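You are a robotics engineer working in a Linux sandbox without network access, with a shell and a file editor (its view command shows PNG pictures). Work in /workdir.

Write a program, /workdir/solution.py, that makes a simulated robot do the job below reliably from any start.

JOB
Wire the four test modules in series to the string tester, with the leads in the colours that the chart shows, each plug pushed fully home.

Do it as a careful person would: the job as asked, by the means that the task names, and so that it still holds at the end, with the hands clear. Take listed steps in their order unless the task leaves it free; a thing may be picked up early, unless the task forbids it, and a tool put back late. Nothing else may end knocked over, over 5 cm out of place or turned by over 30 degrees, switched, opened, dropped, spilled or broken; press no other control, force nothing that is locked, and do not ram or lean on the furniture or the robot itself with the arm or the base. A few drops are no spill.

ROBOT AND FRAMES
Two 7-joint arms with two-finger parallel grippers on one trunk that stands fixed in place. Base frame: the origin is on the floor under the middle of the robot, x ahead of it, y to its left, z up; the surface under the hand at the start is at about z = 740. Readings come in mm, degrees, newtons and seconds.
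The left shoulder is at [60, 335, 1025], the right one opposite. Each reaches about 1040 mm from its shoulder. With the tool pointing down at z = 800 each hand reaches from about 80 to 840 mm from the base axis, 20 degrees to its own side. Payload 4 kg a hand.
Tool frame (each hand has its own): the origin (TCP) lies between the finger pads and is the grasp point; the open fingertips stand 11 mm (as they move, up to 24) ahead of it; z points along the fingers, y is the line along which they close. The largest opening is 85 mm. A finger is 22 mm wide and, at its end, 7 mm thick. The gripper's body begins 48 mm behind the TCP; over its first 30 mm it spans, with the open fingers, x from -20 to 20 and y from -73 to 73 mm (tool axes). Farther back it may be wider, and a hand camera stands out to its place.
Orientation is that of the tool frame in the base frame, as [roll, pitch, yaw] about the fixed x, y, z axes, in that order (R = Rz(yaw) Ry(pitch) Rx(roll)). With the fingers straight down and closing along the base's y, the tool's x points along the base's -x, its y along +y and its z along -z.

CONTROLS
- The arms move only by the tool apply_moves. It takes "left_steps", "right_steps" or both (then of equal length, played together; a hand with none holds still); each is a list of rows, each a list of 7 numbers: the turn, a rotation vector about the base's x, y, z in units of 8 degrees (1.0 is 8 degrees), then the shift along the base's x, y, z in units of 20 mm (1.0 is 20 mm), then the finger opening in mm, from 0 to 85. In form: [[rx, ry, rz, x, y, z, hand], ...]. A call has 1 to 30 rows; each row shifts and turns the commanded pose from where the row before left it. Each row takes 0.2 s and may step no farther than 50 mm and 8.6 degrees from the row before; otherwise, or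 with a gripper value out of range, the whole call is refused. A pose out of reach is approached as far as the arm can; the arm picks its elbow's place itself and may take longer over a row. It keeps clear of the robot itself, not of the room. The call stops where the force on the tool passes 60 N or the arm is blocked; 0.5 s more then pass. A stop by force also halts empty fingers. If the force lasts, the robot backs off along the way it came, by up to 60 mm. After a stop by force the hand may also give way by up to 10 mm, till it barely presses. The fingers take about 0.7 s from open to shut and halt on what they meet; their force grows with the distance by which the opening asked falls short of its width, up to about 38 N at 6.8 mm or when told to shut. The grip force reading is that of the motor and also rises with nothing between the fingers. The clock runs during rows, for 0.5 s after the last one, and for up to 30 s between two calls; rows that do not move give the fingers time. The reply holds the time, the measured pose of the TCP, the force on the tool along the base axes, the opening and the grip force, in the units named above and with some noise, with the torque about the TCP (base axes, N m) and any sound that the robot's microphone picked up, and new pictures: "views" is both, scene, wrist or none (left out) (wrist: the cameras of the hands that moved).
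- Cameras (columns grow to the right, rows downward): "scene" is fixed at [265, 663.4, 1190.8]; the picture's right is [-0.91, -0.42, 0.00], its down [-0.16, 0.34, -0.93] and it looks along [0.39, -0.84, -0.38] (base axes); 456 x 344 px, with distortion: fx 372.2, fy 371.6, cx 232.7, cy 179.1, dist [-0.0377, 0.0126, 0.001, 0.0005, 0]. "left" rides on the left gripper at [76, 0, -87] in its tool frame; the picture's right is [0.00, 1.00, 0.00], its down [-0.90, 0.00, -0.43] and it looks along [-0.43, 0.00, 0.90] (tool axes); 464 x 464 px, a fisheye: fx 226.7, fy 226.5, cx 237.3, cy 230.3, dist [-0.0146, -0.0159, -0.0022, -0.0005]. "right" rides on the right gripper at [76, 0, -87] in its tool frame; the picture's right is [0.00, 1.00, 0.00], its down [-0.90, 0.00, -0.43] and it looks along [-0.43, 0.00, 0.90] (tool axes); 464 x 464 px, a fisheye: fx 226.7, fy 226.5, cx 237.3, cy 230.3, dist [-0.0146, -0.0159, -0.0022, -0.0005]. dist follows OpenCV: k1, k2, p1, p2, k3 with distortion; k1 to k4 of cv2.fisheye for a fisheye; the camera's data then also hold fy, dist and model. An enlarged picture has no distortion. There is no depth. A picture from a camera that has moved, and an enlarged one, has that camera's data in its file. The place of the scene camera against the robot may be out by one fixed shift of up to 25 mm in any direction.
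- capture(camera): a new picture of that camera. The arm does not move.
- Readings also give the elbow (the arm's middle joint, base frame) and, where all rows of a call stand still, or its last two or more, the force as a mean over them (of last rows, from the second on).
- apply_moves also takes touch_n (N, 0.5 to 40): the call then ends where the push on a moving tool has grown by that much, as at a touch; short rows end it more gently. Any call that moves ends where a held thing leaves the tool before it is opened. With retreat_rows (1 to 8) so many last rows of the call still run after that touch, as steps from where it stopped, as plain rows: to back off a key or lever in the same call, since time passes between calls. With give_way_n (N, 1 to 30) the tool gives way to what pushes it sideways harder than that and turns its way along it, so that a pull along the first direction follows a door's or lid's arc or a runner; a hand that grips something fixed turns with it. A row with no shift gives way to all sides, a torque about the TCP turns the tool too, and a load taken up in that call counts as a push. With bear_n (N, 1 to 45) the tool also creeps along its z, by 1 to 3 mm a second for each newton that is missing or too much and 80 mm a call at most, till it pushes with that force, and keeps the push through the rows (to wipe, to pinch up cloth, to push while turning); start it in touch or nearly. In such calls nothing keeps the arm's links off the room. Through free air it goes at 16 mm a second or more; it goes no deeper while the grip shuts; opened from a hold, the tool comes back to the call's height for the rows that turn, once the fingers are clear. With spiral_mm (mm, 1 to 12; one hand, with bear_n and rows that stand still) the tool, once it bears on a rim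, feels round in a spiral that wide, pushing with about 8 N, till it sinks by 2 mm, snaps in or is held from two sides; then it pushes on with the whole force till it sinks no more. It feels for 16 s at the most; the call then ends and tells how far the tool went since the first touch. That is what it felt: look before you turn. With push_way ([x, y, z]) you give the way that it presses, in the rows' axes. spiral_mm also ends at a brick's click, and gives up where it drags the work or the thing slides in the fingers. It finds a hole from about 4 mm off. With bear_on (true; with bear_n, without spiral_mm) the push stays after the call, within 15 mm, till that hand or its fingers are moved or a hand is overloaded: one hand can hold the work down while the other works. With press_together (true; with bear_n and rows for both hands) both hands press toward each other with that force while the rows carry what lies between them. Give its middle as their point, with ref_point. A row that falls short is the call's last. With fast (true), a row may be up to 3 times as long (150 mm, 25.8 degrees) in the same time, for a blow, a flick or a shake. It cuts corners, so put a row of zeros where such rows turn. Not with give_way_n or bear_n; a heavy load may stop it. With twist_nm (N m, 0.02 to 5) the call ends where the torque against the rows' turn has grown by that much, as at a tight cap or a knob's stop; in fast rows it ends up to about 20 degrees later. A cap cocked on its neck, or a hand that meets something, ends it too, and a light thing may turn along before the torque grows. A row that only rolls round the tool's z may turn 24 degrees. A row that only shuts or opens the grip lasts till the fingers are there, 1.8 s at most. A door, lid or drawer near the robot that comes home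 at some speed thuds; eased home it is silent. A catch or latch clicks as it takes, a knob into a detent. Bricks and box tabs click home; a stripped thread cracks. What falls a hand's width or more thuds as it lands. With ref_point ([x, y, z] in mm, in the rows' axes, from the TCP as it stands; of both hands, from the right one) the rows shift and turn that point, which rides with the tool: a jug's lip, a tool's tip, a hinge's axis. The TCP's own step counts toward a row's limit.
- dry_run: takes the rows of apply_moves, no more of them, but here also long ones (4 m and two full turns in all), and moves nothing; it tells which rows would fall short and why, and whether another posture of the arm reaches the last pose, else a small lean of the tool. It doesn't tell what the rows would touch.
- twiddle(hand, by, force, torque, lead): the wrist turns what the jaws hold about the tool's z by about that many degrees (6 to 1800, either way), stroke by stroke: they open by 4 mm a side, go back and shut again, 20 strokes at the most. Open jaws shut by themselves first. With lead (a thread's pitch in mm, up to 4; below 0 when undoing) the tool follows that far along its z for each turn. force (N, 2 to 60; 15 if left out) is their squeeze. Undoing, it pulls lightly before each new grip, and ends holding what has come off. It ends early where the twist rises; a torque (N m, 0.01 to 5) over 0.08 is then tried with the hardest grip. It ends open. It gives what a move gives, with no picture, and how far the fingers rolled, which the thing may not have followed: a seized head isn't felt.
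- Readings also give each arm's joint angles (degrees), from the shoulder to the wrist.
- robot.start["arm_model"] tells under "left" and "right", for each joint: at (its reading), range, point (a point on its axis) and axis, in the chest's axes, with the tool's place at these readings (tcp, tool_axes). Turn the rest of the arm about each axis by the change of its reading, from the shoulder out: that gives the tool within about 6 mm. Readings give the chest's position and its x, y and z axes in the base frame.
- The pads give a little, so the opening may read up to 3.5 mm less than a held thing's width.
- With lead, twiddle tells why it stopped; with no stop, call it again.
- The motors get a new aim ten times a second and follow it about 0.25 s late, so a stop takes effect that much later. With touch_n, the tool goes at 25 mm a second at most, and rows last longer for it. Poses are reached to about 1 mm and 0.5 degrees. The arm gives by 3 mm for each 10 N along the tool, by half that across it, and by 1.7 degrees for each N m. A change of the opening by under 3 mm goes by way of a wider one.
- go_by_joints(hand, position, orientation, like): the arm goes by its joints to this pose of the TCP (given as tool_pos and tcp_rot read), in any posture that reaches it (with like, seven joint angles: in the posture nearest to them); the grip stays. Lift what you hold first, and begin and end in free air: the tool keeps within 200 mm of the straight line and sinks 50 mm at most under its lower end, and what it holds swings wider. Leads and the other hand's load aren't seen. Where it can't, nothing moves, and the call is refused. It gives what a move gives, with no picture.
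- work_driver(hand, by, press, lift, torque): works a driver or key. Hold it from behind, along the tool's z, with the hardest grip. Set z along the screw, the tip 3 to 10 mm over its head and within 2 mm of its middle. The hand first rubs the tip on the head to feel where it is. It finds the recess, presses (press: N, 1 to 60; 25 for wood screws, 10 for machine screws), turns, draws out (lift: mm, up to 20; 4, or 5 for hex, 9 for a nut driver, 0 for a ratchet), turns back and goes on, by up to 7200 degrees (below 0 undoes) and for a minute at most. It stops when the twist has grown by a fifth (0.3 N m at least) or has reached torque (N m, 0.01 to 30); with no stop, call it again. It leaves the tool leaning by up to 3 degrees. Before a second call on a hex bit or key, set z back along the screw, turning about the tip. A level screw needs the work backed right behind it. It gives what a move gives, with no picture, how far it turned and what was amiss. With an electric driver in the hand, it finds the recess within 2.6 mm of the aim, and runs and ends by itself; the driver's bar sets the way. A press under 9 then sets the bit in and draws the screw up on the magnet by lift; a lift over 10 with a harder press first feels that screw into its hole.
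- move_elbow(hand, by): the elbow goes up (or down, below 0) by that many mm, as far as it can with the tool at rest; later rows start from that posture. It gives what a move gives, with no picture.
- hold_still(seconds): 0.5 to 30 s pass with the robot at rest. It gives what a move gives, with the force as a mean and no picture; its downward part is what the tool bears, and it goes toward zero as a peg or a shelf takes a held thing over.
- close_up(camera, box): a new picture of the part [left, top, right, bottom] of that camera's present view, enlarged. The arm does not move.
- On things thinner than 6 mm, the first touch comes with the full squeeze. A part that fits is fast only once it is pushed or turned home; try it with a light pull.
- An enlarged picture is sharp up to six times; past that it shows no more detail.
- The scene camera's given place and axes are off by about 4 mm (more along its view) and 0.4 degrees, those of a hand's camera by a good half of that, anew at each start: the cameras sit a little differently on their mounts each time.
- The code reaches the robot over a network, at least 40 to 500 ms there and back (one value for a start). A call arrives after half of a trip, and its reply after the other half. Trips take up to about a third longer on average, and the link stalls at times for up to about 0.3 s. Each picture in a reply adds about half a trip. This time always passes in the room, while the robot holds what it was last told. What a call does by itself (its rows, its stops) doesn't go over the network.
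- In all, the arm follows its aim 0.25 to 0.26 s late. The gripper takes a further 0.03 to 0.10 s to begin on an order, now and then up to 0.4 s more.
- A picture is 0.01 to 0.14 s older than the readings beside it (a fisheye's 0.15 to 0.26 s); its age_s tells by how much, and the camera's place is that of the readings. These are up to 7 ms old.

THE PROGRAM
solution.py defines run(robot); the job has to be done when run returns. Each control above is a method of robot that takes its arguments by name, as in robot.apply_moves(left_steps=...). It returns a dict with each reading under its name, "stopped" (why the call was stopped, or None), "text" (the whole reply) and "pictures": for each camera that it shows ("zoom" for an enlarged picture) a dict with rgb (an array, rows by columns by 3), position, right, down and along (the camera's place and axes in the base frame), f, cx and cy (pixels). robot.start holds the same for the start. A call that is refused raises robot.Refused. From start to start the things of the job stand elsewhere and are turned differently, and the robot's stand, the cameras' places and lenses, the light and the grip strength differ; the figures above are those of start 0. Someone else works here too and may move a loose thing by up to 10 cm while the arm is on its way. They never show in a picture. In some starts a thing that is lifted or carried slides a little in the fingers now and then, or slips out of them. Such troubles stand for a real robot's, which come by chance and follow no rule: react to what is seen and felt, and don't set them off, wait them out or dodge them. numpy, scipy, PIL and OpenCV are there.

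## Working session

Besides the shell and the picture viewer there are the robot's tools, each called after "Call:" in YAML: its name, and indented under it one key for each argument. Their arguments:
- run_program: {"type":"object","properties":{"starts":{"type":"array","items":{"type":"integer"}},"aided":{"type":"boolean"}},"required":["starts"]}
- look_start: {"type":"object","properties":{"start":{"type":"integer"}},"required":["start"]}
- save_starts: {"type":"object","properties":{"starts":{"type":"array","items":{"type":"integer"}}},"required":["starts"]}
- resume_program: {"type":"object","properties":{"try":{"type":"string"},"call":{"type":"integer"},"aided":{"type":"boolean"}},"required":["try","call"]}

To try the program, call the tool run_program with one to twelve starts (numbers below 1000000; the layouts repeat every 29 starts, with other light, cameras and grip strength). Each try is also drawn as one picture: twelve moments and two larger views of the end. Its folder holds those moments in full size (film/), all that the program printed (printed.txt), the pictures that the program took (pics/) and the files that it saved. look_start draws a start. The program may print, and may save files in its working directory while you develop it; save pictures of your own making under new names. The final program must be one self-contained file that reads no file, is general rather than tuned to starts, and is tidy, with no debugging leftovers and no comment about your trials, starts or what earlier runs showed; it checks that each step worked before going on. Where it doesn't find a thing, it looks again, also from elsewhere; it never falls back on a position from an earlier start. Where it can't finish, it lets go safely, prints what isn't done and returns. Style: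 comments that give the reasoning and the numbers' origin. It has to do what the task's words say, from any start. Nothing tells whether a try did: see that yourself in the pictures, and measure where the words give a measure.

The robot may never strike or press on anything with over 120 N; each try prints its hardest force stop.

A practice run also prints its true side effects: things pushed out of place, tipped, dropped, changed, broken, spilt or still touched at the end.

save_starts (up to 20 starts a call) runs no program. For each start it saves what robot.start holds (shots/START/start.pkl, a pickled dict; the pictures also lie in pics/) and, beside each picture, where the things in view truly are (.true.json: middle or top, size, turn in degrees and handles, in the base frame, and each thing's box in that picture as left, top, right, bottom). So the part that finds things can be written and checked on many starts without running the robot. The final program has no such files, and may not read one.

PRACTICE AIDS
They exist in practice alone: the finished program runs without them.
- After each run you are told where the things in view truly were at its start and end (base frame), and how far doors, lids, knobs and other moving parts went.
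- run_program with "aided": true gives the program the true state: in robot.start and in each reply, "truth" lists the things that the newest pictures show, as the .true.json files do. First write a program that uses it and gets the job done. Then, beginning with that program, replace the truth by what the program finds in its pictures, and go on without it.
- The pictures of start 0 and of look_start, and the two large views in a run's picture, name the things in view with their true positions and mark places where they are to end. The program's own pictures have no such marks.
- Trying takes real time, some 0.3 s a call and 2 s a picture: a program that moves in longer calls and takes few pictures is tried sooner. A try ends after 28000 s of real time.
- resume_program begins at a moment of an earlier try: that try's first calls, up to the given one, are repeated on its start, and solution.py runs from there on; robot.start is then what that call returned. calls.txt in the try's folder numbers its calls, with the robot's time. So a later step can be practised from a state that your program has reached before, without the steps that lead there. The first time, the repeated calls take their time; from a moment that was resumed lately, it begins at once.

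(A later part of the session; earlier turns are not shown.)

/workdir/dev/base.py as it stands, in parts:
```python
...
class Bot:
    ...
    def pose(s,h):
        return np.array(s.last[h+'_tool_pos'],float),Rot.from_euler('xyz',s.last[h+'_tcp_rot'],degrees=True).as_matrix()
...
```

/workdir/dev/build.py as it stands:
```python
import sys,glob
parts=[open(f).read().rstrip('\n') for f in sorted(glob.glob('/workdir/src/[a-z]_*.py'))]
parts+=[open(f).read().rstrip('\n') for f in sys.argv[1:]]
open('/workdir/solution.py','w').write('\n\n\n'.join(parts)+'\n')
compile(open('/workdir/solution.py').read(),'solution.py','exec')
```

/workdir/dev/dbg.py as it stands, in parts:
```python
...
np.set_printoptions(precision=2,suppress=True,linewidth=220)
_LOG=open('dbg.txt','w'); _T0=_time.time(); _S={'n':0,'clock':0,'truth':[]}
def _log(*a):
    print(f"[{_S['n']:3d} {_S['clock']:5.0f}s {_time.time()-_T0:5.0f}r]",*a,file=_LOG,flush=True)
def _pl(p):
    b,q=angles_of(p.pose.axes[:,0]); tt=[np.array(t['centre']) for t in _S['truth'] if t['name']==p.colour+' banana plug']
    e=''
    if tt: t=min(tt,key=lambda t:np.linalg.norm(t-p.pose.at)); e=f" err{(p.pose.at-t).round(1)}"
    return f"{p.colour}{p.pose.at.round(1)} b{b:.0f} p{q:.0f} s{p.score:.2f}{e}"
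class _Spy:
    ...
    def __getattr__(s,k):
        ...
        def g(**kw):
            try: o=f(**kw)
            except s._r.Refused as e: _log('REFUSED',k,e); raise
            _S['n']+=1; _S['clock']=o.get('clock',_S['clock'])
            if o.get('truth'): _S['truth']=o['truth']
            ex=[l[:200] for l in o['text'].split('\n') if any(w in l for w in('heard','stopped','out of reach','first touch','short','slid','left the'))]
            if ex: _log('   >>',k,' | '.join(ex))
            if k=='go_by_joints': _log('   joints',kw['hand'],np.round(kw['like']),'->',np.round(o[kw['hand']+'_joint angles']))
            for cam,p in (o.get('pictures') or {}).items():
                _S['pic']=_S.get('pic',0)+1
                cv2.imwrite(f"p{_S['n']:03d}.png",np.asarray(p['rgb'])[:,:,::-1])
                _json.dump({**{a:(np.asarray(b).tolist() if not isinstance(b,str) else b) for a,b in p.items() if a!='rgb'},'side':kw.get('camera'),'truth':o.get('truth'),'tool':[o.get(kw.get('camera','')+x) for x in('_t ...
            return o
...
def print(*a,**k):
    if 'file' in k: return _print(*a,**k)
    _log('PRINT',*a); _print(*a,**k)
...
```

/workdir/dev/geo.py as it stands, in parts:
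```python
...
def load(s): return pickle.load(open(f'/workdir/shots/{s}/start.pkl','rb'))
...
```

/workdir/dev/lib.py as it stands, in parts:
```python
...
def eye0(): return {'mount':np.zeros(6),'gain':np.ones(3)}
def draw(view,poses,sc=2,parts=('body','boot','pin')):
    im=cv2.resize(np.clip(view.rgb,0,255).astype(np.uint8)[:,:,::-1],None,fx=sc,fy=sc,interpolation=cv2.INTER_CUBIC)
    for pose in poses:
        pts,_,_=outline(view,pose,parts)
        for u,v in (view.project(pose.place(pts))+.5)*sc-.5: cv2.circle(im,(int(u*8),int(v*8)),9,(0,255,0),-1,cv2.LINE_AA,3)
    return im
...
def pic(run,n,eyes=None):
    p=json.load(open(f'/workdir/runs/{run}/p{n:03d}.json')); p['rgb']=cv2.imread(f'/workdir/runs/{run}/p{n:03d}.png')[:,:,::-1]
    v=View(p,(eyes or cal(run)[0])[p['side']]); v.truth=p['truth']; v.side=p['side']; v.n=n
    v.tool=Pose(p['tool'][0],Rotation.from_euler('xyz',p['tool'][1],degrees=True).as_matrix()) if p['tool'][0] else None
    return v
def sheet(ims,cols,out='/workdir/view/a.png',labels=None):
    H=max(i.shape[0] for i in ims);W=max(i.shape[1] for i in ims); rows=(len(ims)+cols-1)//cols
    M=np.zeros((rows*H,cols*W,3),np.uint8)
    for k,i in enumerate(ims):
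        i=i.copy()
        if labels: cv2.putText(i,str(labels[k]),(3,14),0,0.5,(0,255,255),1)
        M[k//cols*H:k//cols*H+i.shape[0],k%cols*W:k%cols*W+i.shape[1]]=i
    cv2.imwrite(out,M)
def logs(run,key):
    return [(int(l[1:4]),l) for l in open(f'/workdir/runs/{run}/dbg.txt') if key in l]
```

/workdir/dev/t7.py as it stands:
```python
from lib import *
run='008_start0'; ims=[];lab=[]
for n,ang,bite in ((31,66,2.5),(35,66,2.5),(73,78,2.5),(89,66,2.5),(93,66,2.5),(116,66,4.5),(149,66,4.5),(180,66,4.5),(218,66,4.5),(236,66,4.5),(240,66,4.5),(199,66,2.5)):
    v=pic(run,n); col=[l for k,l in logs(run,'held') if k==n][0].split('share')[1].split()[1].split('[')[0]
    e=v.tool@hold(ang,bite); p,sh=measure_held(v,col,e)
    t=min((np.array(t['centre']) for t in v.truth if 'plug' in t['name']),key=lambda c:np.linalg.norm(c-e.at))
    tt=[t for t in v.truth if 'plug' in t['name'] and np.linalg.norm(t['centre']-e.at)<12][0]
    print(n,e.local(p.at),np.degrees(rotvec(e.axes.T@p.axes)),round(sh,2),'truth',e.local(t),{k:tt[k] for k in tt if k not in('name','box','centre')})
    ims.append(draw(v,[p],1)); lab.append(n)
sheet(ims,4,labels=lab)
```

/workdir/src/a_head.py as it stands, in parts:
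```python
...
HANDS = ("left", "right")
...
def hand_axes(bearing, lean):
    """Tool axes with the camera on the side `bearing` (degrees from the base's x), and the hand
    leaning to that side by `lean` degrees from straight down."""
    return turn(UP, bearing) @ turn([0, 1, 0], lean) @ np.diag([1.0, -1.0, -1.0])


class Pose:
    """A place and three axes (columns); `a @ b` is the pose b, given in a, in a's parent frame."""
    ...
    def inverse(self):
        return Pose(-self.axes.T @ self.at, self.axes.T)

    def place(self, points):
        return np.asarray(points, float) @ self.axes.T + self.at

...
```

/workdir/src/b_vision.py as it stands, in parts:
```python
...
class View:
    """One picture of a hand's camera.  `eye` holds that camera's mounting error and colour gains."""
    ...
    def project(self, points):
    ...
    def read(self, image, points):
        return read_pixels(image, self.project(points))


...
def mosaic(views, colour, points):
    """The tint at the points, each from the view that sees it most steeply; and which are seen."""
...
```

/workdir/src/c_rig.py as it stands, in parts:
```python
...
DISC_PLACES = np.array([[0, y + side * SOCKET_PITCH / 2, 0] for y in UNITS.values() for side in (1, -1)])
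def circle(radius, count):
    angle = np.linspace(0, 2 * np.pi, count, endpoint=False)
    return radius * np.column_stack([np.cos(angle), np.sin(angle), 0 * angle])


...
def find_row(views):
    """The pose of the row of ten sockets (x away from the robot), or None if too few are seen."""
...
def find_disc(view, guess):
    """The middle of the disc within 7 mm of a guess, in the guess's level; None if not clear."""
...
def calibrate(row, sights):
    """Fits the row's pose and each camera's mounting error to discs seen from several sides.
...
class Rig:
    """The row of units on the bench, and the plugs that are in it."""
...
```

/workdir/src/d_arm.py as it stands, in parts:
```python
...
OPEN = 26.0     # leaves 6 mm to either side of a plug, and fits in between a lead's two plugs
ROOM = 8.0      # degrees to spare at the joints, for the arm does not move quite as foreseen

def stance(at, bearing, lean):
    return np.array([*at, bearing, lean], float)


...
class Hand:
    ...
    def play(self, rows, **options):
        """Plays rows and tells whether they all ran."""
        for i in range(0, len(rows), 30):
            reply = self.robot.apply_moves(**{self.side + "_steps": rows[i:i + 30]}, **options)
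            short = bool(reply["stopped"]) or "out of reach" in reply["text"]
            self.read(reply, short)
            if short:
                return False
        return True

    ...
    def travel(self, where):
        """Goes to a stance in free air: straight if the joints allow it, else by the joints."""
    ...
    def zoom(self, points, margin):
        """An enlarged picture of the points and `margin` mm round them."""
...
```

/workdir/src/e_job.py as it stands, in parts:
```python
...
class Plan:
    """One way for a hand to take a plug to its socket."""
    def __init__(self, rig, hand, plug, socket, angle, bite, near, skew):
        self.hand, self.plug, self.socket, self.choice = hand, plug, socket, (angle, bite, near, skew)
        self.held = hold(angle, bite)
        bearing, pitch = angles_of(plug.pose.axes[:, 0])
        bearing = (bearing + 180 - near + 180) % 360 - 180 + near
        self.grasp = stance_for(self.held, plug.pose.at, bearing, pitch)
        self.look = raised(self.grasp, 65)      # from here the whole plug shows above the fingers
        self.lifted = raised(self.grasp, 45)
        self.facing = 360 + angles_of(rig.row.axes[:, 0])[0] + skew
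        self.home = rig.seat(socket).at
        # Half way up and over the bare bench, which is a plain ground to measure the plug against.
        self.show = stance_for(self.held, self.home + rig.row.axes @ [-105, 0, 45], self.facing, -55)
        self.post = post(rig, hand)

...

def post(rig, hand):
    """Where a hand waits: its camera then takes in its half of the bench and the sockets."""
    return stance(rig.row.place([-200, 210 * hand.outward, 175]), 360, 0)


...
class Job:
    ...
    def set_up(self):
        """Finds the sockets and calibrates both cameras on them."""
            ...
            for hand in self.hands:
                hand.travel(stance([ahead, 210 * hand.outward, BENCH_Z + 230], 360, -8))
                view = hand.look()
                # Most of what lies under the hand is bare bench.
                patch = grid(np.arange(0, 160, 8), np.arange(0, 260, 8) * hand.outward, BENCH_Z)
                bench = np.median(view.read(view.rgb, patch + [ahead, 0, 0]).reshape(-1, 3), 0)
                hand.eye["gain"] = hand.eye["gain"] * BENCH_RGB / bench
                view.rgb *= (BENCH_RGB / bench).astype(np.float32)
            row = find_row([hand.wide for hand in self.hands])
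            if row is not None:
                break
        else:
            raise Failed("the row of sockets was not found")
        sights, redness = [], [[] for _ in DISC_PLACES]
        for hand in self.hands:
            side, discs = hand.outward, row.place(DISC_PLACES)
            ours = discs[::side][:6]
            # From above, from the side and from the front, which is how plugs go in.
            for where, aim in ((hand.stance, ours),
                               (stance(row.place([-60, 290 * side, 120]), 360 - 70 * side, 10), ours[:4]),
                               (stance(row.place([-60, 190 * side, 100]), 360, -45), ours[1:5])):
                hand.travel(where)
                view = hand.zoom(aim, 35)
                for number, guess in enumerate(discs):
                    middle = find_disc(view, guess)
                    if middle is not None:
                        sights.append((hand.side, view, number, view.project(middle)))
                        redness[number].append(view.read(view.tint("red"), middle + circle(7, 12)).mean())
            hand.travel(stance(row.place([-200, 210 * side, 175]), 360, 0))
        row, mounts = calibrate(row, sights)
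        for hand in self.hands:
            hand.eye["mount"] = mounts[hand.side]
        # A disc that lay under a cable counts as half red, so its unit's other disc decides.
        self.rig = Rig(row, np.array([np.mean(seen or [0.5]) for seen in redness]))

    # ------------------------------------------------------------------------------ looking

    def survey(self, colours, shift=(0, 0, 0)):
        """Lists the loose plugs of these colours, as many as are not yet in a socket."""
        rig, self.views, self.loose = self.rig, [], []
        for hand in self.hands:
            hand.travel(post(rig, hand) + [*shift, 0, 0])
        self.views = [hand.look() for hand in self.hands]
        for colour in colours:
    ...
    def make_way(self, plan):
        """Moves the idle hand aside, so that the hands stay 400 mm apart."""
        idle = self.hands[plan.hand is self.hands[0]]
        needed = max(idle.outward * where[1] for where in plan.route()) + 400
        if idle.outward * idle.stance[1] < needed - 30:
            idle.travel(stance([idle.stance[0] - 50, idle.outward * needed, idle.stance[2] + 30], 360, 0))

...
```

View /workdir/view/a.png

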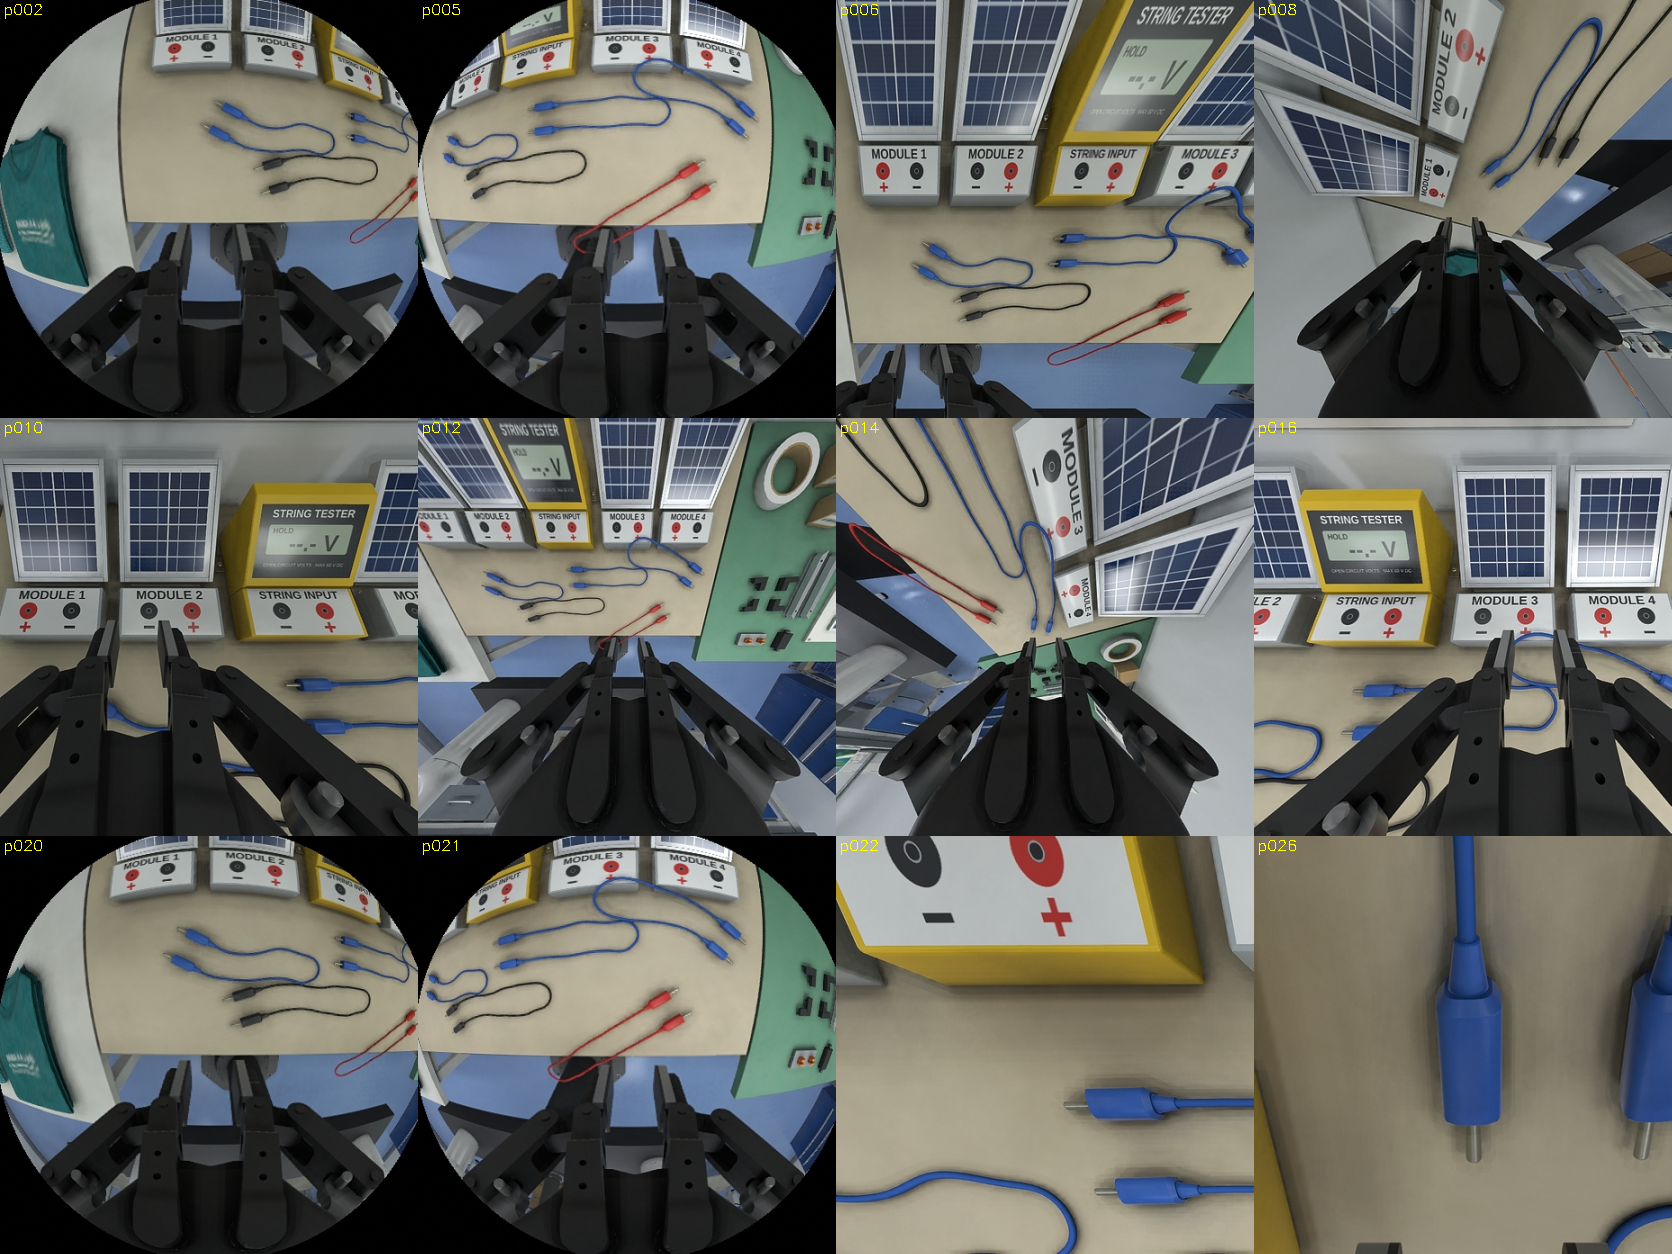

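```bash
cd /workdir && python3 - <<'EOF'
p='dev/lib.py'; s=open(p).read()
s=s.replace("if p['tool'][0] else None","if p['tool'][0] else v.given@mounting(run,p['side']).inverse()")
s+='''
def mounting(run,side):
    d=load(int(run.split('start')[1])%29); T=Pose(d[side+'_tool_pos'],Rotation.from_euler('xyz',d[side+'_tcp_rot'],degrees=True).as_matrix())
    return T.inverse()@View(d['pictures'][side],eye0()).given
'''
open(p,'w').write(s)
p='dev/dbg.py'; s=open(p).read()
s=s.replace("[o.get(kw.get('camera','')+x) for x in","[_S['last'].get(kw.get('camera','')+x) for x in").replace("            if o.get('truth')","            if 'left_tool_pos' in o: _S['last']=o\n            if o.get('truth')").replace("'truth':[]}","'truth':[],'last':{}}")
open(p,'w').write(s)
EOF
cd dev; python3 t7.py; python3 -c "
from lib import *
for s in (0,1,2,5):
  for h in HANDS: m=mounting('start%d'%s,h); print(s,h,m.at,m.axes[:,2]*100)"
```

```text
31 [-0.42  0.74  1.37] [-0.31 -2.38 -0.63] 0.95 truth [-3.29  2.    3.16] {'size': [14.0, 14.0, 61.0], 'yaw': 2.0, 'tilt': 37, 'foot_top_z': [813.0, 871.0]}
35 [0.65 0.79 0.33] [ -0.81 -10.06   0.09] 1.0 truth [-2.97  2.67  3.59] {'size': [14.0, 14.0, 61.0], 'yaw': -1.0, 'tilt': 41, 'foot_top_z': [790.0, 845.0]}
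73 [1.27 0.7  0.12] [0.3  1.18 0.28] 0.89 truth [1.86 2.59 0.76] {'size': [14.0, 14.0, 61.0], 'yaw': 180.0, 'tilt': 37, 'foot_top_z': [806.0, 864.0]}
89 [1.39 0.18 1.07] [ 0.74  3.06 -0.19] 0.8 truth [0.43 2.84 1.81] {'size': [14.0, 14.0, 61.0], 'yaw': 153.0, 'tilt': 36, 'foot_top_z': [806.0, 866.0]}
93 [3.55 0.77 0.84] [ -0.2  -18.49   0.52] 1.0 truth [0.61 2.57 3.55] {'size': [14.0, 14.0, 61.0], 'yaw': 177.0, 'tilt': 49, 'foot_top_z': [799.0, 850.0]}
116 [-0.79  0.53  0.04] [ 0.71 -1.12 -0.25] 0.95 truth [-2.44  2.78  1.17] {'size': [14.0, 14.0, 61.0], 'yaw': -179.0, 'tilt': 36, 'foot_top_z': [810.0, 868.0]}
149 [-3.95  0.37  0.57] [-0.63 11.38 -0.17] 0.94 truth [-3.33  2.14 -1.17] {'size': [14.0, 14.0, 61.0], 'yaw': 27.0, 'tilt': 29, 'foot_top_z': [804.0, 867.0]}
180 [-2.2   0.86  0.02] [ 0.85 -3.77  0.5 ] 0.9 truth [-4.5   1.48  1.43] {'size': [14.0, 14.0, 61.0], 'yaw': -4.0, 'tilt': 40, 'foot_top_z': [810.0, 866.0]}
218 [-0.16  0.31 -0.54] [ 0.26  1.67 -0.1 ] 0.89 truth [ 3.56  2.55 -3.05] {'size': [14.0, 14.0, 61.0], 'yaw': 179.0, 'tilt': 38, 'foot_top_z': [801.0, 858.0]}
236 [-0.48  0.3  -1.33] [ 1.03  0.22 -0.13] 0.95 truth [ 3.25  2.2  -3.82] {'size': [14.0, 14.0, 61.0], 'yaw': 179.0, 'tilt': 40, 'foot_top_z': [804.0, 861.0]}
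240 [1.81 0.02 3.62] [ 0.72  7.28 -0.04] 1.0 truth [ 1.63  2.27 -0.38] {'size': [14.0, 14.0, 61.0], 'yaw': -176.0, 'tilt': 58, 'foot_top_z': [799.0, 844.0]}
199 [-0.88  0.81 -0.92] [-1.09 -0.51 -0.8 ] 0.93 truth [-2.07  1.91 -0.69] {'size': [14.0, 14.0, 61.0], 'yaw': 5.0, 'tilt': 38, 'foot_top_z': [806.0, 864.0]}
0 left [ 76.7   0.7 -87.1] [-42.92   0.21  90.32]
0 right [ 75.3   0.9 -87.2] [-42.97   0.21  90.3 ]
1 left [ 76.    1.1 -86.7] [-43.2   -0.08  90.19]
1 right [ 74.7   0.5 -87.2] [-43.26   0.02  90.16]
2 left [ 75.    0.8 -87. ] [-43.09   0.03  90.24]
2 right [ 74.65  -0.3  -87.33] [-43.03  -0.01  90.27]
5 left [ 74.7   0.2 -87. ] [-43.07   0.06  90.25]
5 right [ 75.4   -0.65 -87.2 ] [-43.12  -0.03  90.23]
```

View /workdir/view/a.png

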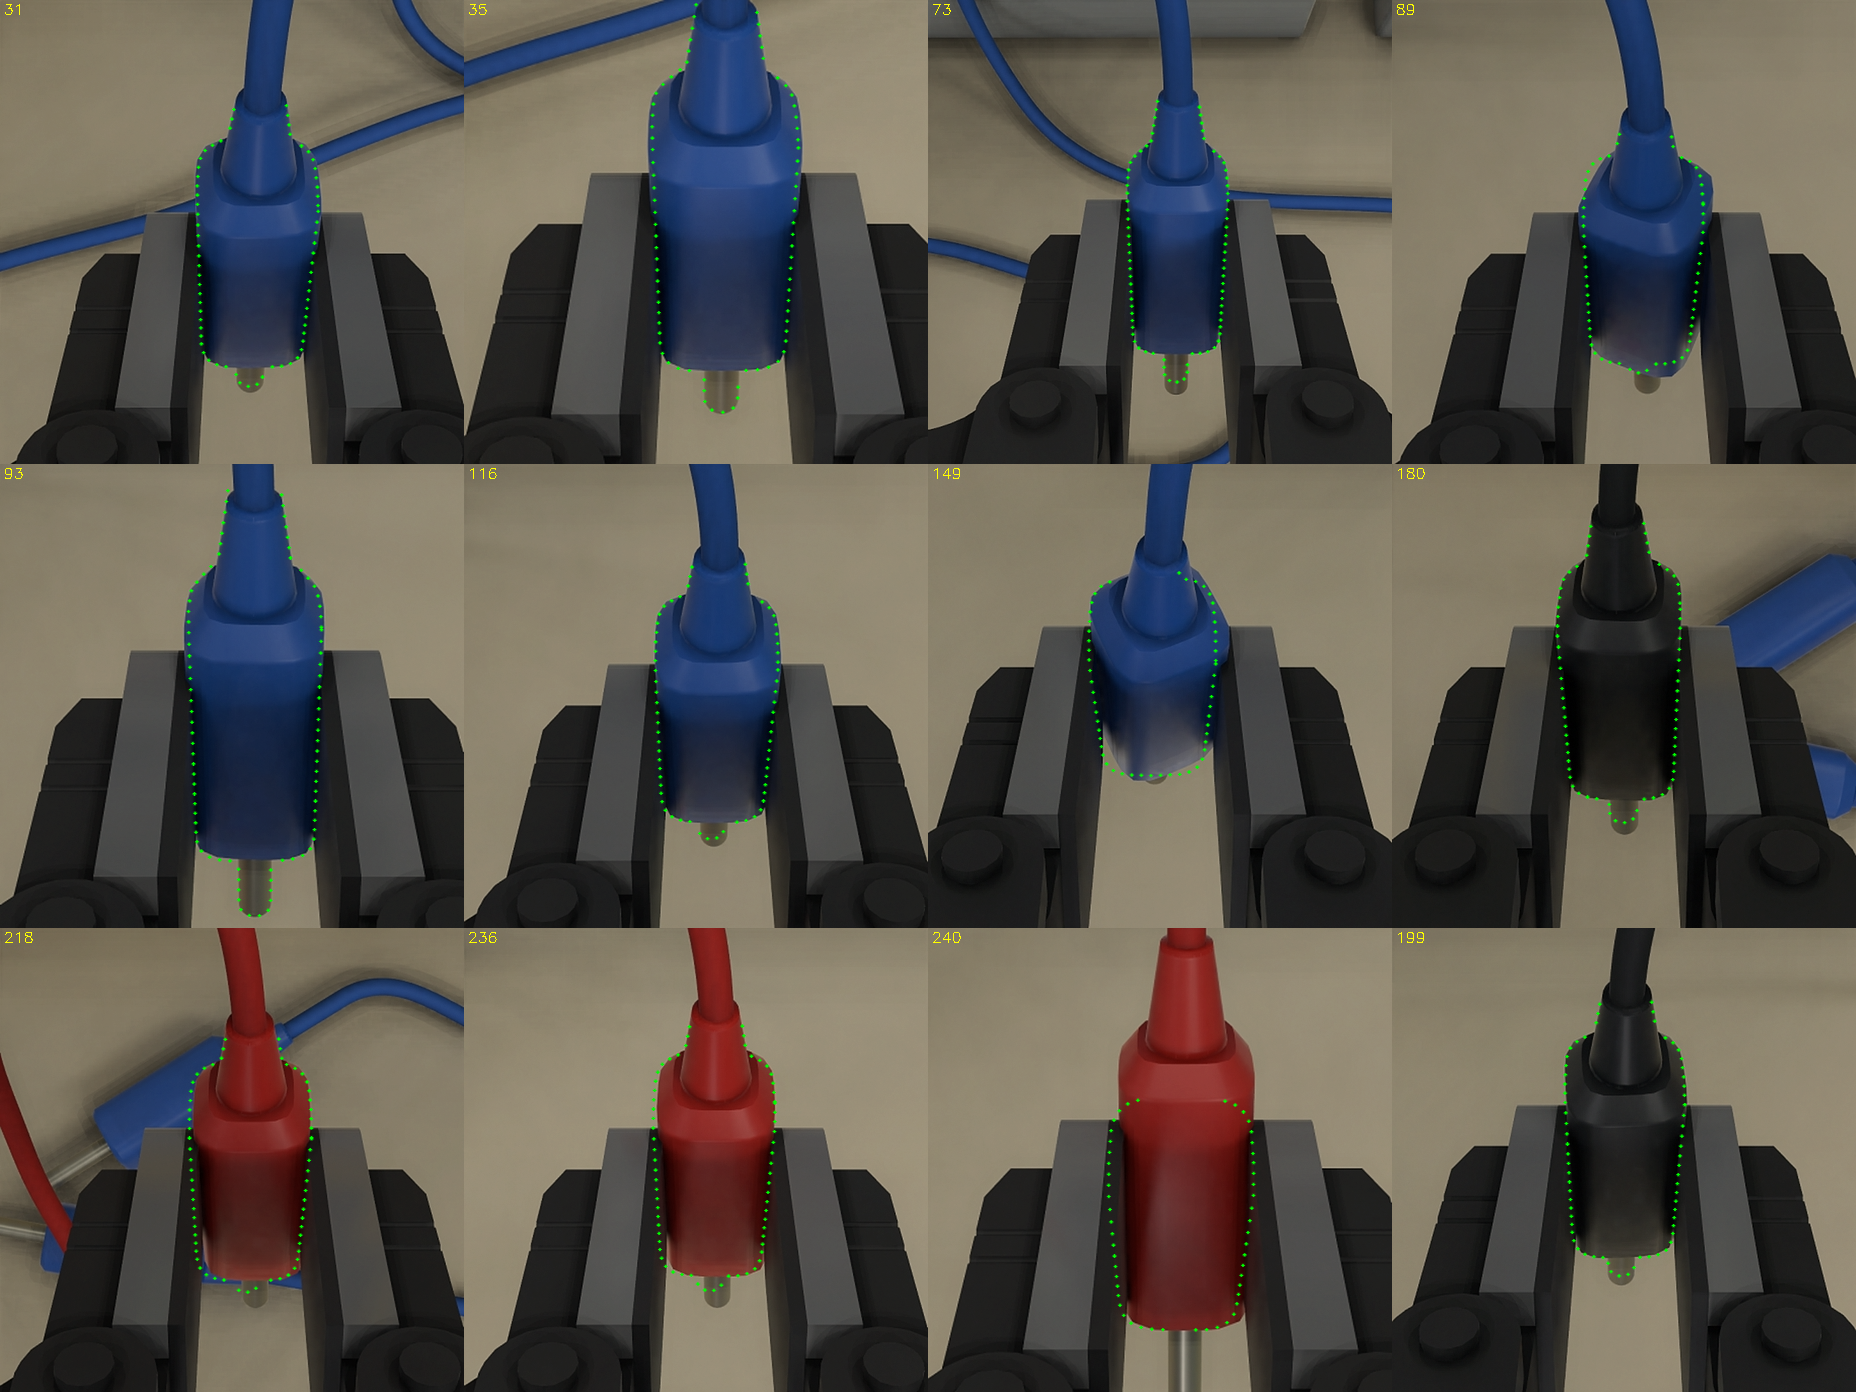

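```bash
cd /workdir && python3 - <<'EOF'
p='/workdir/src/e_job.py'; s=open(p).read()
a=s.index("        sights, redness = [], "); b=s.index("        row, mounts = calibrate(")
s=s[:a]+'''        sights, discs = [], row.place(DISC_PLACES)
        for hand in self.hands:
            side = hand.outward
            # Each of its two modules from one side and from the front, which is how plugs go in.
            for y, bearing, lean in ((155, 360 + 70 * side, 10), (155, 360, -25),
                                     (295, 360, -50), (295, 360 - 80 * side, 15)):
                module = row.place([0, y * side, 0])
                hand.travel(viewpoint(module, bearing, lean, 190))
                view = hand.zoom(module, 50)
                for number, guess in enumerate(discs):
                    middle = find_disc(view, guess)
                    if middle is not None:
                        sights.append((hand.side, view, number, view.project(middle)))
            hand.travel(post(row, hand))
'''+s[b:]
a=s.index("        # A disc that lay under"); b=s.index("    # ------------------------------------------------------------------------------ looking")
s=s[:a]+'''        faces = row.place(DISC_PLACES[:, None] + circle(6, 12))
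        self.rig = Rig(row, mosaic([View(view.picture, hand.eye) for hand, view in zip(self.hands, wide)], "red", faces)[0].mean(1))

'''+s[b:]
s=s.replace('''            row = find_row([hand.wide for hand in self.hands])
''','''            wide = [hand.wide for hand in self.hands]
            row = find_row(wide)
''')
s=s.replace('''mosaic([View(view.picture, hand.eye) for hand, view in zip(self.hands, wide)], "red", faces)''','''mosaic(wide, "red", faces)''')
s=s.replace('''def post(rig, hand):
    """Where a hand waits: its camera then takes in its half of the bench and the sockets."""
    return stance(rig.row.place([-200, 210 * hand.outward, 175]), 360, 0)
''','''def post(row, hand):
    """Where a hand waits: its camera then takes in its half of the bench and the sockets."""
    return stance(row.place([-210, 210 * hand.outward, 195]), 360, -5)


def viewpoint(target, bearing, lean, distance):
    """The stance whose camera has the target at that distance, just above the fingers."""
    return stance(target - hand_axes(bearing, lean) @ (CAMERA + distance * SIGHT), bearing, lean)
''').replace("post(rig, hand)","post(rig.row, hand)")
open(p,'w').write(s)
p='/workdir/src/d_arm.py'; s=open(p).read()
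s=s.replace('''ROOM = 8.0''','''CAMERA = np.array([76.0, 0.0, -87.0])       # in the tool frame
SIGHT = np.array([-0.23, 0.0, 0.97])        # 12 degrees above its axis, clear of the fingers
ROOM = 8.0''')
s=s.replace('''short = bool(reply["stopped"]) or "out of reach" in reply["text"]
            self.read(reply, short)''','''short = bool(reply["stopped"]) or "out of reach" in reply["text"]
            self.read(reply, short or "bear_n" in options)''')
open(p,'w').write(s)
EOF
cat > dev/e6.py <<'EOF'
def _work(self):
    self.set_up(); self.survey(['black','blue','red'])
    for col in ('blue','red','black'):
        p=min([p for p in self.loose if p.colour==col],key=self.clutter); h=self.hands[int(p.pose.at[1]<self.rig.row.at[1])]
        plan=Plan(self.rig,h,p,'tester -',66,4.5,360,0)
        self.make_way(plan)
        b=plan.grasp[3]
        for bb,lean,D in ((b,-13.5,150),(b,24,170),(b+(80 if b<360 else -80),30,170)):
            h.travel(viewpoint(p.pose.at,bb,lean,D)); h.zoom(p.pose.at,38); _log('SHOT',_pl(p))
        for h in self.hands: h.travel(post(self.rig.row,h))
Job.work=_work
EOF
python3 dev/build.py dev/dbg.py dev/e6.py; cat runs/008_start0/pics/000_right.json | head -c 400; cat shots/0/pics/000_right.json | head -c 400
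```

```text
{"position": [387.3, -284.5, 1153.3], "right": [0.0001, 1.0, 0.0024], "down": [0.9029, -0.0012, 0.4297], "along": [0.4297, 0.0021, -0.9029], "f": 226.7, "cx": 237.3, "cy": 230.3, "fy": 226.5, "dist": [-0.0146, -0.0159, -0.0022, -0.0005], "model": "fisheye", "age_s": 0.203}{"position": [387.3, -284.5, 1153.3], "right": [0.0001, 1.0, 0.0024], "down": [0.9029, -0.0012, 0.4297], "along": [0.4297, 0.0021, -0.9029], "f": 226.7, "cx": 237.3, "cy": 230.3, "fy": 226.5, "dist": [-0.0146, -0.0159, -0.0022, -0.0005], "model": "fisheye", "age_s": 0.203}
```

Call:
run_program:
  starts: [2,3,6,9]
  aided: true

```text
start 2: the program ran to its end; ended at 105 s after 57 calls; force stops 0; side effects: none; picture: runs/009_start2/film.png
truly, at the start (base frame, mm): black tester lead middle [449.0, 53.0, 743.0]; black banana plug middle [458.0, 197.0, 747.0], turned 31.0 degrees; black banana plug middle [499.0, 189.0, 747.0], turned 121.0 degrees; red tester lead middle [454.0, -160.0, 743.0]; red banana plug middle [502.0, -297.0, 747.0], turned 169.0 degrees; red banana plug middle [529.0, -282.0, 747.0], turned 59.0 degrees; blue link lead middle [555.0, 82.0, 743.0]; blue banana plug middle [554.0, 204.0, 747.0], turned 131.0 degrees; blue banana plug middle [595.0, 197.0, 747.0], turned 123.0 degrees; blue link lead middle [594.0, -159.0, 744.0]; blue banana plug middle [517.0, -65.0, 747.0], turned -166.0 degrees; blue banana plug middle [551.0, -43.0, 747.0], turned -164.0 degrees; blue link lead middle [568.0, -238.0, 744.0]; blue banana plug middle [570.0, -365.0, 747.0], turned 40.0 degrees; blue banana plug middle [606.0, -347.0, 747.0], turned 19.0 degrees
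truly, at the end (base frame, mm): black tester lead middle [449.0, 53.0, 743.0]; black banana plug middle [458.0, 197.0, 747.0], turned 31.0 degrees; black banana plug middle [499.0, 189.0, 747.0], turned 121.0 degrees; red tester lead middle [454.0, -160.0, 743.0]; red banana plug middle [502.0, -297.0, 747.0], turned 169.0 degrees; red banana plug middle [529.0, -282.0, 747.0], turned 59.0 degrees; blue link lead middle [555.0, 82.0, 743.0]; blue banana plug middle [554.0, 204.0, 747.0], turned 131.0 degrees; blue banana plug middle [595.0, 197.0, 747.0], turned 123.0 degrees; blue link lead middle [594.0, -159.0, 744.0]; blue banana plug middle [517.0, -65.0, 747.0], turned -166.0 degrees; blue banana plug middle [551.0, -43.0, 747.0], turned -164.0 degrees; blue link lead middle [568.0, -238.0, 744.0]; blue banana plug middle [570.0, -365.0, 747.0], turned 40.0 degrees; blue banana plug middle [606.0, -347.0, 747.0], turned 19.0 degrees; corner cap middle [517.0, -600.0, 747.0], turned 4.0 degrees
real 127 cpu 2

start 3: the program ran to its end; ended at 118 s after 59 calls; force stops 1, the hardest at 73 N; side effects: none; picture: runs/009_start3/film.png
truly, at the start (base frame, mm): black tester lead middle [517.0, 50.0, 743.0]; black banana plug middle [489.0, 192.0, 747.0], turned 44.0 degrees; black banana plug middle [531.0, 194.0, 747.0], turned 138.0 degrees; red tester lead middle [505.0, -113.0, 743.0]; red banana plug middle [494.0, -231.0, 747.0], turned -13.0 degrees; red banana plug middle [530.0, -252.0, 747.0], turned 22.0 degrees; blue link lead middle [631.0, 92.0, 743.0]; blue banana plug middle [577.0, 200.0, 747.0], turned 162.0 degrees; blue banana plug middle [617.0, 215.0, 747.0], turned 156.0 degrees; blue link lead middle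 [613.0, -191.0, 743.0]; blue banana plug middle [596.0, -70.0, 747.0], turned 141.0 degrees; blue banana plug middle [638.0, -71.0, 747.0], turned 73.0 degrees; blue link lead middle [482.0, -261.0, 747.0]; blue banana plug middle [495.0, -381.0, 747.0], turned 146.0 degrees; blue banana plug middle [535.0, -369.0, 747.0], turned 166.0 degrees
truly, at the end (base frame, mm): black tester lead middle [517.0, 50.0, 743.0]; black banana plug middle [489.0, 192.0, 747.0], turned 44.0 degrees; black banana plug middle [531.0, 194.0, 747.0], turned 138.0 degrees; red tester lead middle [505.0, -113.0, 743.0]; red banana plug middle [494.0, -231.0, 747.0], turned -13.0 degrees; red banana plug middle [530.0, -252.0, 747.0], turned 22.0 degrees; blue link lead middle [631.0, 92.0, 743.0]; blue banana plug middle [577.0, 200.0, 747.0], turned 162.0 degrees; blue banana plug middle [617.0, 215.0, 747.0], turned 156.0 degrees; blue link lead middle [613.0, -191.0, 743.0]; blue banana plug middle [596.0, -70.0, 747.0], turned 141.0 degrees; blue banana plug middle [638.0, -71.0, 747.0], turned 73.0 degrees; blue link lead middle [482.0, -261.0, 747.0]; blue banana plug middle [495.0, -381.0, 747.0], turned 146.0 degrees; blue banana plug middle [535.0, -369.0, 747.0], turned 166.0 degrees; corner cap middle [517.0, -600.0, 747.0], turned 4.0 degrees
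real 141 cpu 2

start 6: the program crashed; ended at 19 s after 5 calls; force stops 0; side effects: none; picture: runs/009_start6/film.png
truly, at the start (base frame, mm): black tester lead middle [545.0, -5.0, 743.0]; black banana plug middle [543.0, 139.0, 747.0], turned 32.0 degrees; black banana plug middle [585.0, 133.0, 747.0], turned 130.0 degrees; red tester lead middle [552.0, -314.0, 743.0]; red banana plug middle [513.0, -448.0, 747.0], turned 113.0 degrees; red banana plug middle [554.0, -461.0, 747.0], turned 111.0 degrees; blue link lead middle [678.0, 81.0, 743.0]; blue banana plug middle [635.0, 194.0, 747.0], turned 162.0 degrees; blue banana plug middle [676.0, 204.0, 747.0], turned 60.0 degrees; blue link lead middle [670.0, -177.0, 765.0]; blue banana plug middle [641.0, -89.0, 747.0], turned -164.0 degrees; blue banana plug middle [679.0, -72.0, 747.0], turned -170.0 degrees; blue link lead middle [619.0, -216.0, 744.0]; blue banana plug middle [590.0, -334.0, 747.0], turned 155.0 degrees; blue banana plug middle [632.0, -338.0, 747.0], turned 146.0 degrees
truly, at the end (base frame, mm): black tester lead middle [545.0, -5.0, 743.0]; black banana plug middle [543.0, 139.0, 747.0], turned 32.0 degrees; black banana plug middle [585.0, 133.0, 747.0], turned 130.0 degrees; red tester lead middle [552.0, -314.0, 743.0]; red banana plug middle [513.0, -448.0, 747.0], turned 113.0 degrees; red banana plug middle [554.0, -461.0, 747.0], turned 111.0 degrees; blue link lead middle [678.0, 81.0, 743.0]; blue banana plug middle [635.0, 194.0, 747.0], turned 162.0 degrees; blue banana plug middle [676.0, 204.0, 747.0], turned 60.0 degrees; blue link lead middle [670.0, -177.0, 765.0]; blue banana plug middle [641.0, -89.0, 747.0], turned -164.0 degrees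; blue banana plug middle [679.0, -72.0, 747.0], turned -170.0 degrees; blue link lead middle [619.0, -216.0, 744.0]; blue banana plug middle [590.0, -334.0, 747.0], turned 155.0 degrees; blue banana plug middle [632.0, -338.0, 747.0], turned 146.0 degrees; folded teal t-shirt middle [491.0, 578.0, 769.0], turned -89.0 degrees
Traceback (most recent call last):
  File "solution.py", line 1209, in run
    r=_Spy(robot); _run(r)
                   ~~~~^^^
  File "solution.py", line 1140, in run
    job.work()
    ~~~~~~~~^^
  File "solution.py", line 1215, in _work
    self.set_up(); self.survey(['black','blue','red'])
    ~~~~~~~~~~~^^
  File "solution.py", line 1178, in g
    o=f(*a,**k); after(o,*a,**k); return o
  File "solution.py", line 876, in set_up
    hand.travel(viewpoint(module, bearing, lean, 190))
    ~~~~~~~~~~~^^^^^^^^^^^^^^^^^^^^^^^^^^^^^^^^^^^^^^^
  File "solution.py", line 752, in travel
    self.take_posture(postures[self.chain.room(postures, [where]).argmax()], where)
                               ~~~~~~~~~~~~~~~~~~~~~~~~~~~~~~~~~~~~~~~~~^^
ValueError: attempt to get argmax of an empty sequence

start 9: the program crashed; ended at 49 s after 17 calls; force stops 0; side effects: none; picture: runs/009_start9/film.png
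truly, at the start (base frame, mm): black tester lead middle [473.0, 140.0, 743.0]; black banana plug middle [540.0, 268.0, 747.0], turned -22.0 degrees; black banana plug middle [572.0, 244.0, 747.0], turned -25.0 degrees; red tester lead middle [503.0, -20.0, 743.0]; red banana plug middle [554.0, -155.0, 747.0], turned -176.0 degrees; red banana plug middle [591.0, -135.0, 747.0], turned -177.0 degrees; blue link lead middle [528.0, 247.0, 744.0]; blue banana plug middle [566.0, 362.0, 747.0], turned 134.0 degrees; blue banana plug middle [603.0, 344.0, 747.0], turned 135.0 degrees; blue link lead middle [652.0, -40.0, 743.0]; blue banana plug middle [592.0, 64.0, 747.0], turned 55.0 degrees; blue banana plug middle [633.0, 58.0, 747.0], turned 25.0 degrees; blue link lead middle [658.0, -180.0, 743.0]; blue banana plug middle [636.0, -294.0, 747.0], turned 170.0 degrees; blue banana plug middle [672.0, -272.0, 747.0], turned -170.0 degrees
truly, at the end (base frame, mm): black tester lead middle [473.0, 140.0, 743.0]; black banana plug middle [540.0, 268.0, 747.0], turned -22.0 degrees; black banana plug middle [572.0, 244.0, 747.0], turned -25.0 degrees; red tester lead middle [503.0, -20.0, 743.0]; red banana plug middle [554.0, -155.0, 747.0], turned -176.0 degrees; red banana plug middle [591.0, -135.0, 747.0], turned -177.0 degrees; blue link lead middle [528.0, 247.0, 744.0]; blue banana plug middle [566.0, 362.0, 747.0], turned 134.0 degrees; blue banana plug middle [603.0, 344.0, 747.0], turned 135.0 degrees; blue link lead middle [652.0, -40.0, 743.0]; blue banana plug middle [592.0, 64.0, 747.0], turned 55.0 degrees; blue banana plug middle [633.0, 58.0, 747.0], turned 25.0 degrees; blue link lead middle [658.0, -180.0, 743.0]; blue banana plug middle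 [636.0, -294.0, 747.0], turned 170.0 degrees; blue banana plug middle [672.0, -272.0, 747.0], turned -170.0 degrees; corner cap middle [567.0, -500.0, 747.0], turned 4.0 degrees
Traceback (most recent call last):
  File "solution.py", line 1209, in run
    r=_Spy(robot); _run(r)
                   ~~~~^^^
  File "solution.py", line 1140, in run
    job.work()
    ~~~~~~~~^^
  File "solution.py", line 1215, in _work
    self.set_up(); self.survey(['black','blue','red'])
    ~~~~~~~~~~~^^
  File "solution.py", line 1178, in g
    o=f(*a,**k); after(o,*a,**k); return o
  File "solution.py", line 876, in set_up
    hand.travel(viewpoint(module, bearing, lean, 190))
    ~~~~~~~~~~~^^^^^^^^^^^^^^^^^^^^^^^^^^^^^^^^^^^^^^^
  File "solution.py", line 752, in travel
    self.take_posture(postures[self.chain.room(postures, [where]).argmax()], where)
                               ~~~~~~~~~~~~~~~~~~~~~~~~~~~~~~~~~~~~~~~~~^^
ValueError: attempt to get argmax of an empty sequence
```

```bash
cd /workdir; grep -h "cal \|rig " runs/009_*/dbg.txt | cut -c1-220; grep -h -o "err[^;]*" runs/009_*/dbg.txt | head -12; cd dev; python3 -c "
from lib import *
run='009_start2'
ns=[n for n,l in logs(run,'SHOT')]; print(ns)
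sheet([draw(pic(run,n),[],1) for n in ns],3,labels=ns)"
```

```text
[ 23    50s    61r] cal 16 [1.29 1.07 0.1  0.22 0.34 0.41 0.71 0.68 0.38 0.27 0.26 0.19 0.19 0.22 0.36 0.47]
[ 23    50s    61r] rig [699.06 -55.04 776.81] [0.06 0.   0.09] [array([ 0.2 ,  1.69,  1.28, -0.11, -0.03, -0.1 ]), array([ 2.56,  0.76,  2.26,  0.03,  0.07, -0.1 ])] {'module 1 +': 264, 'module 1 -': 214, 'module 2 +': 
[ 24    57s    68r] cal 16 [0.02 0.07 0.39 0.5  0.26 0.17 0.12 0.11 0.11 0.07 0.21 0.19 0.28 0.31 0.08 0.11]
[ 24    57s    68r] rig [698.22 -55.58 776.33] [-0.05  0.   -0.1 ] [array([-1.48, -0.83, -3.49,  0.06, -0.12,  0.15]), array([ 1.94, -2.19,  0.77,  0.03, -0.  , -0.08])] {'module 1 +': 264, 'module 1 -': 214, 'module 2 +
err[ 2.4 -0.7  1.8]
err[2.8 1.2 1.8]
err[2.  1.6 1.8]
err[3.1 1.  1.8]
err[2.  1.  1.8]
err[3.6 2.4 1.8]
err[1.7 1.1 1.8]
err[3.8 1.5 1.8]
err[2.5 3.  1.8]
err[2.6 2.8 1.8]
err[3.6 2.4 1.8]
err[3.6 2.4 1.8]
[31, 33, 35, 40, 42, 44, 49, 51, 53]
```

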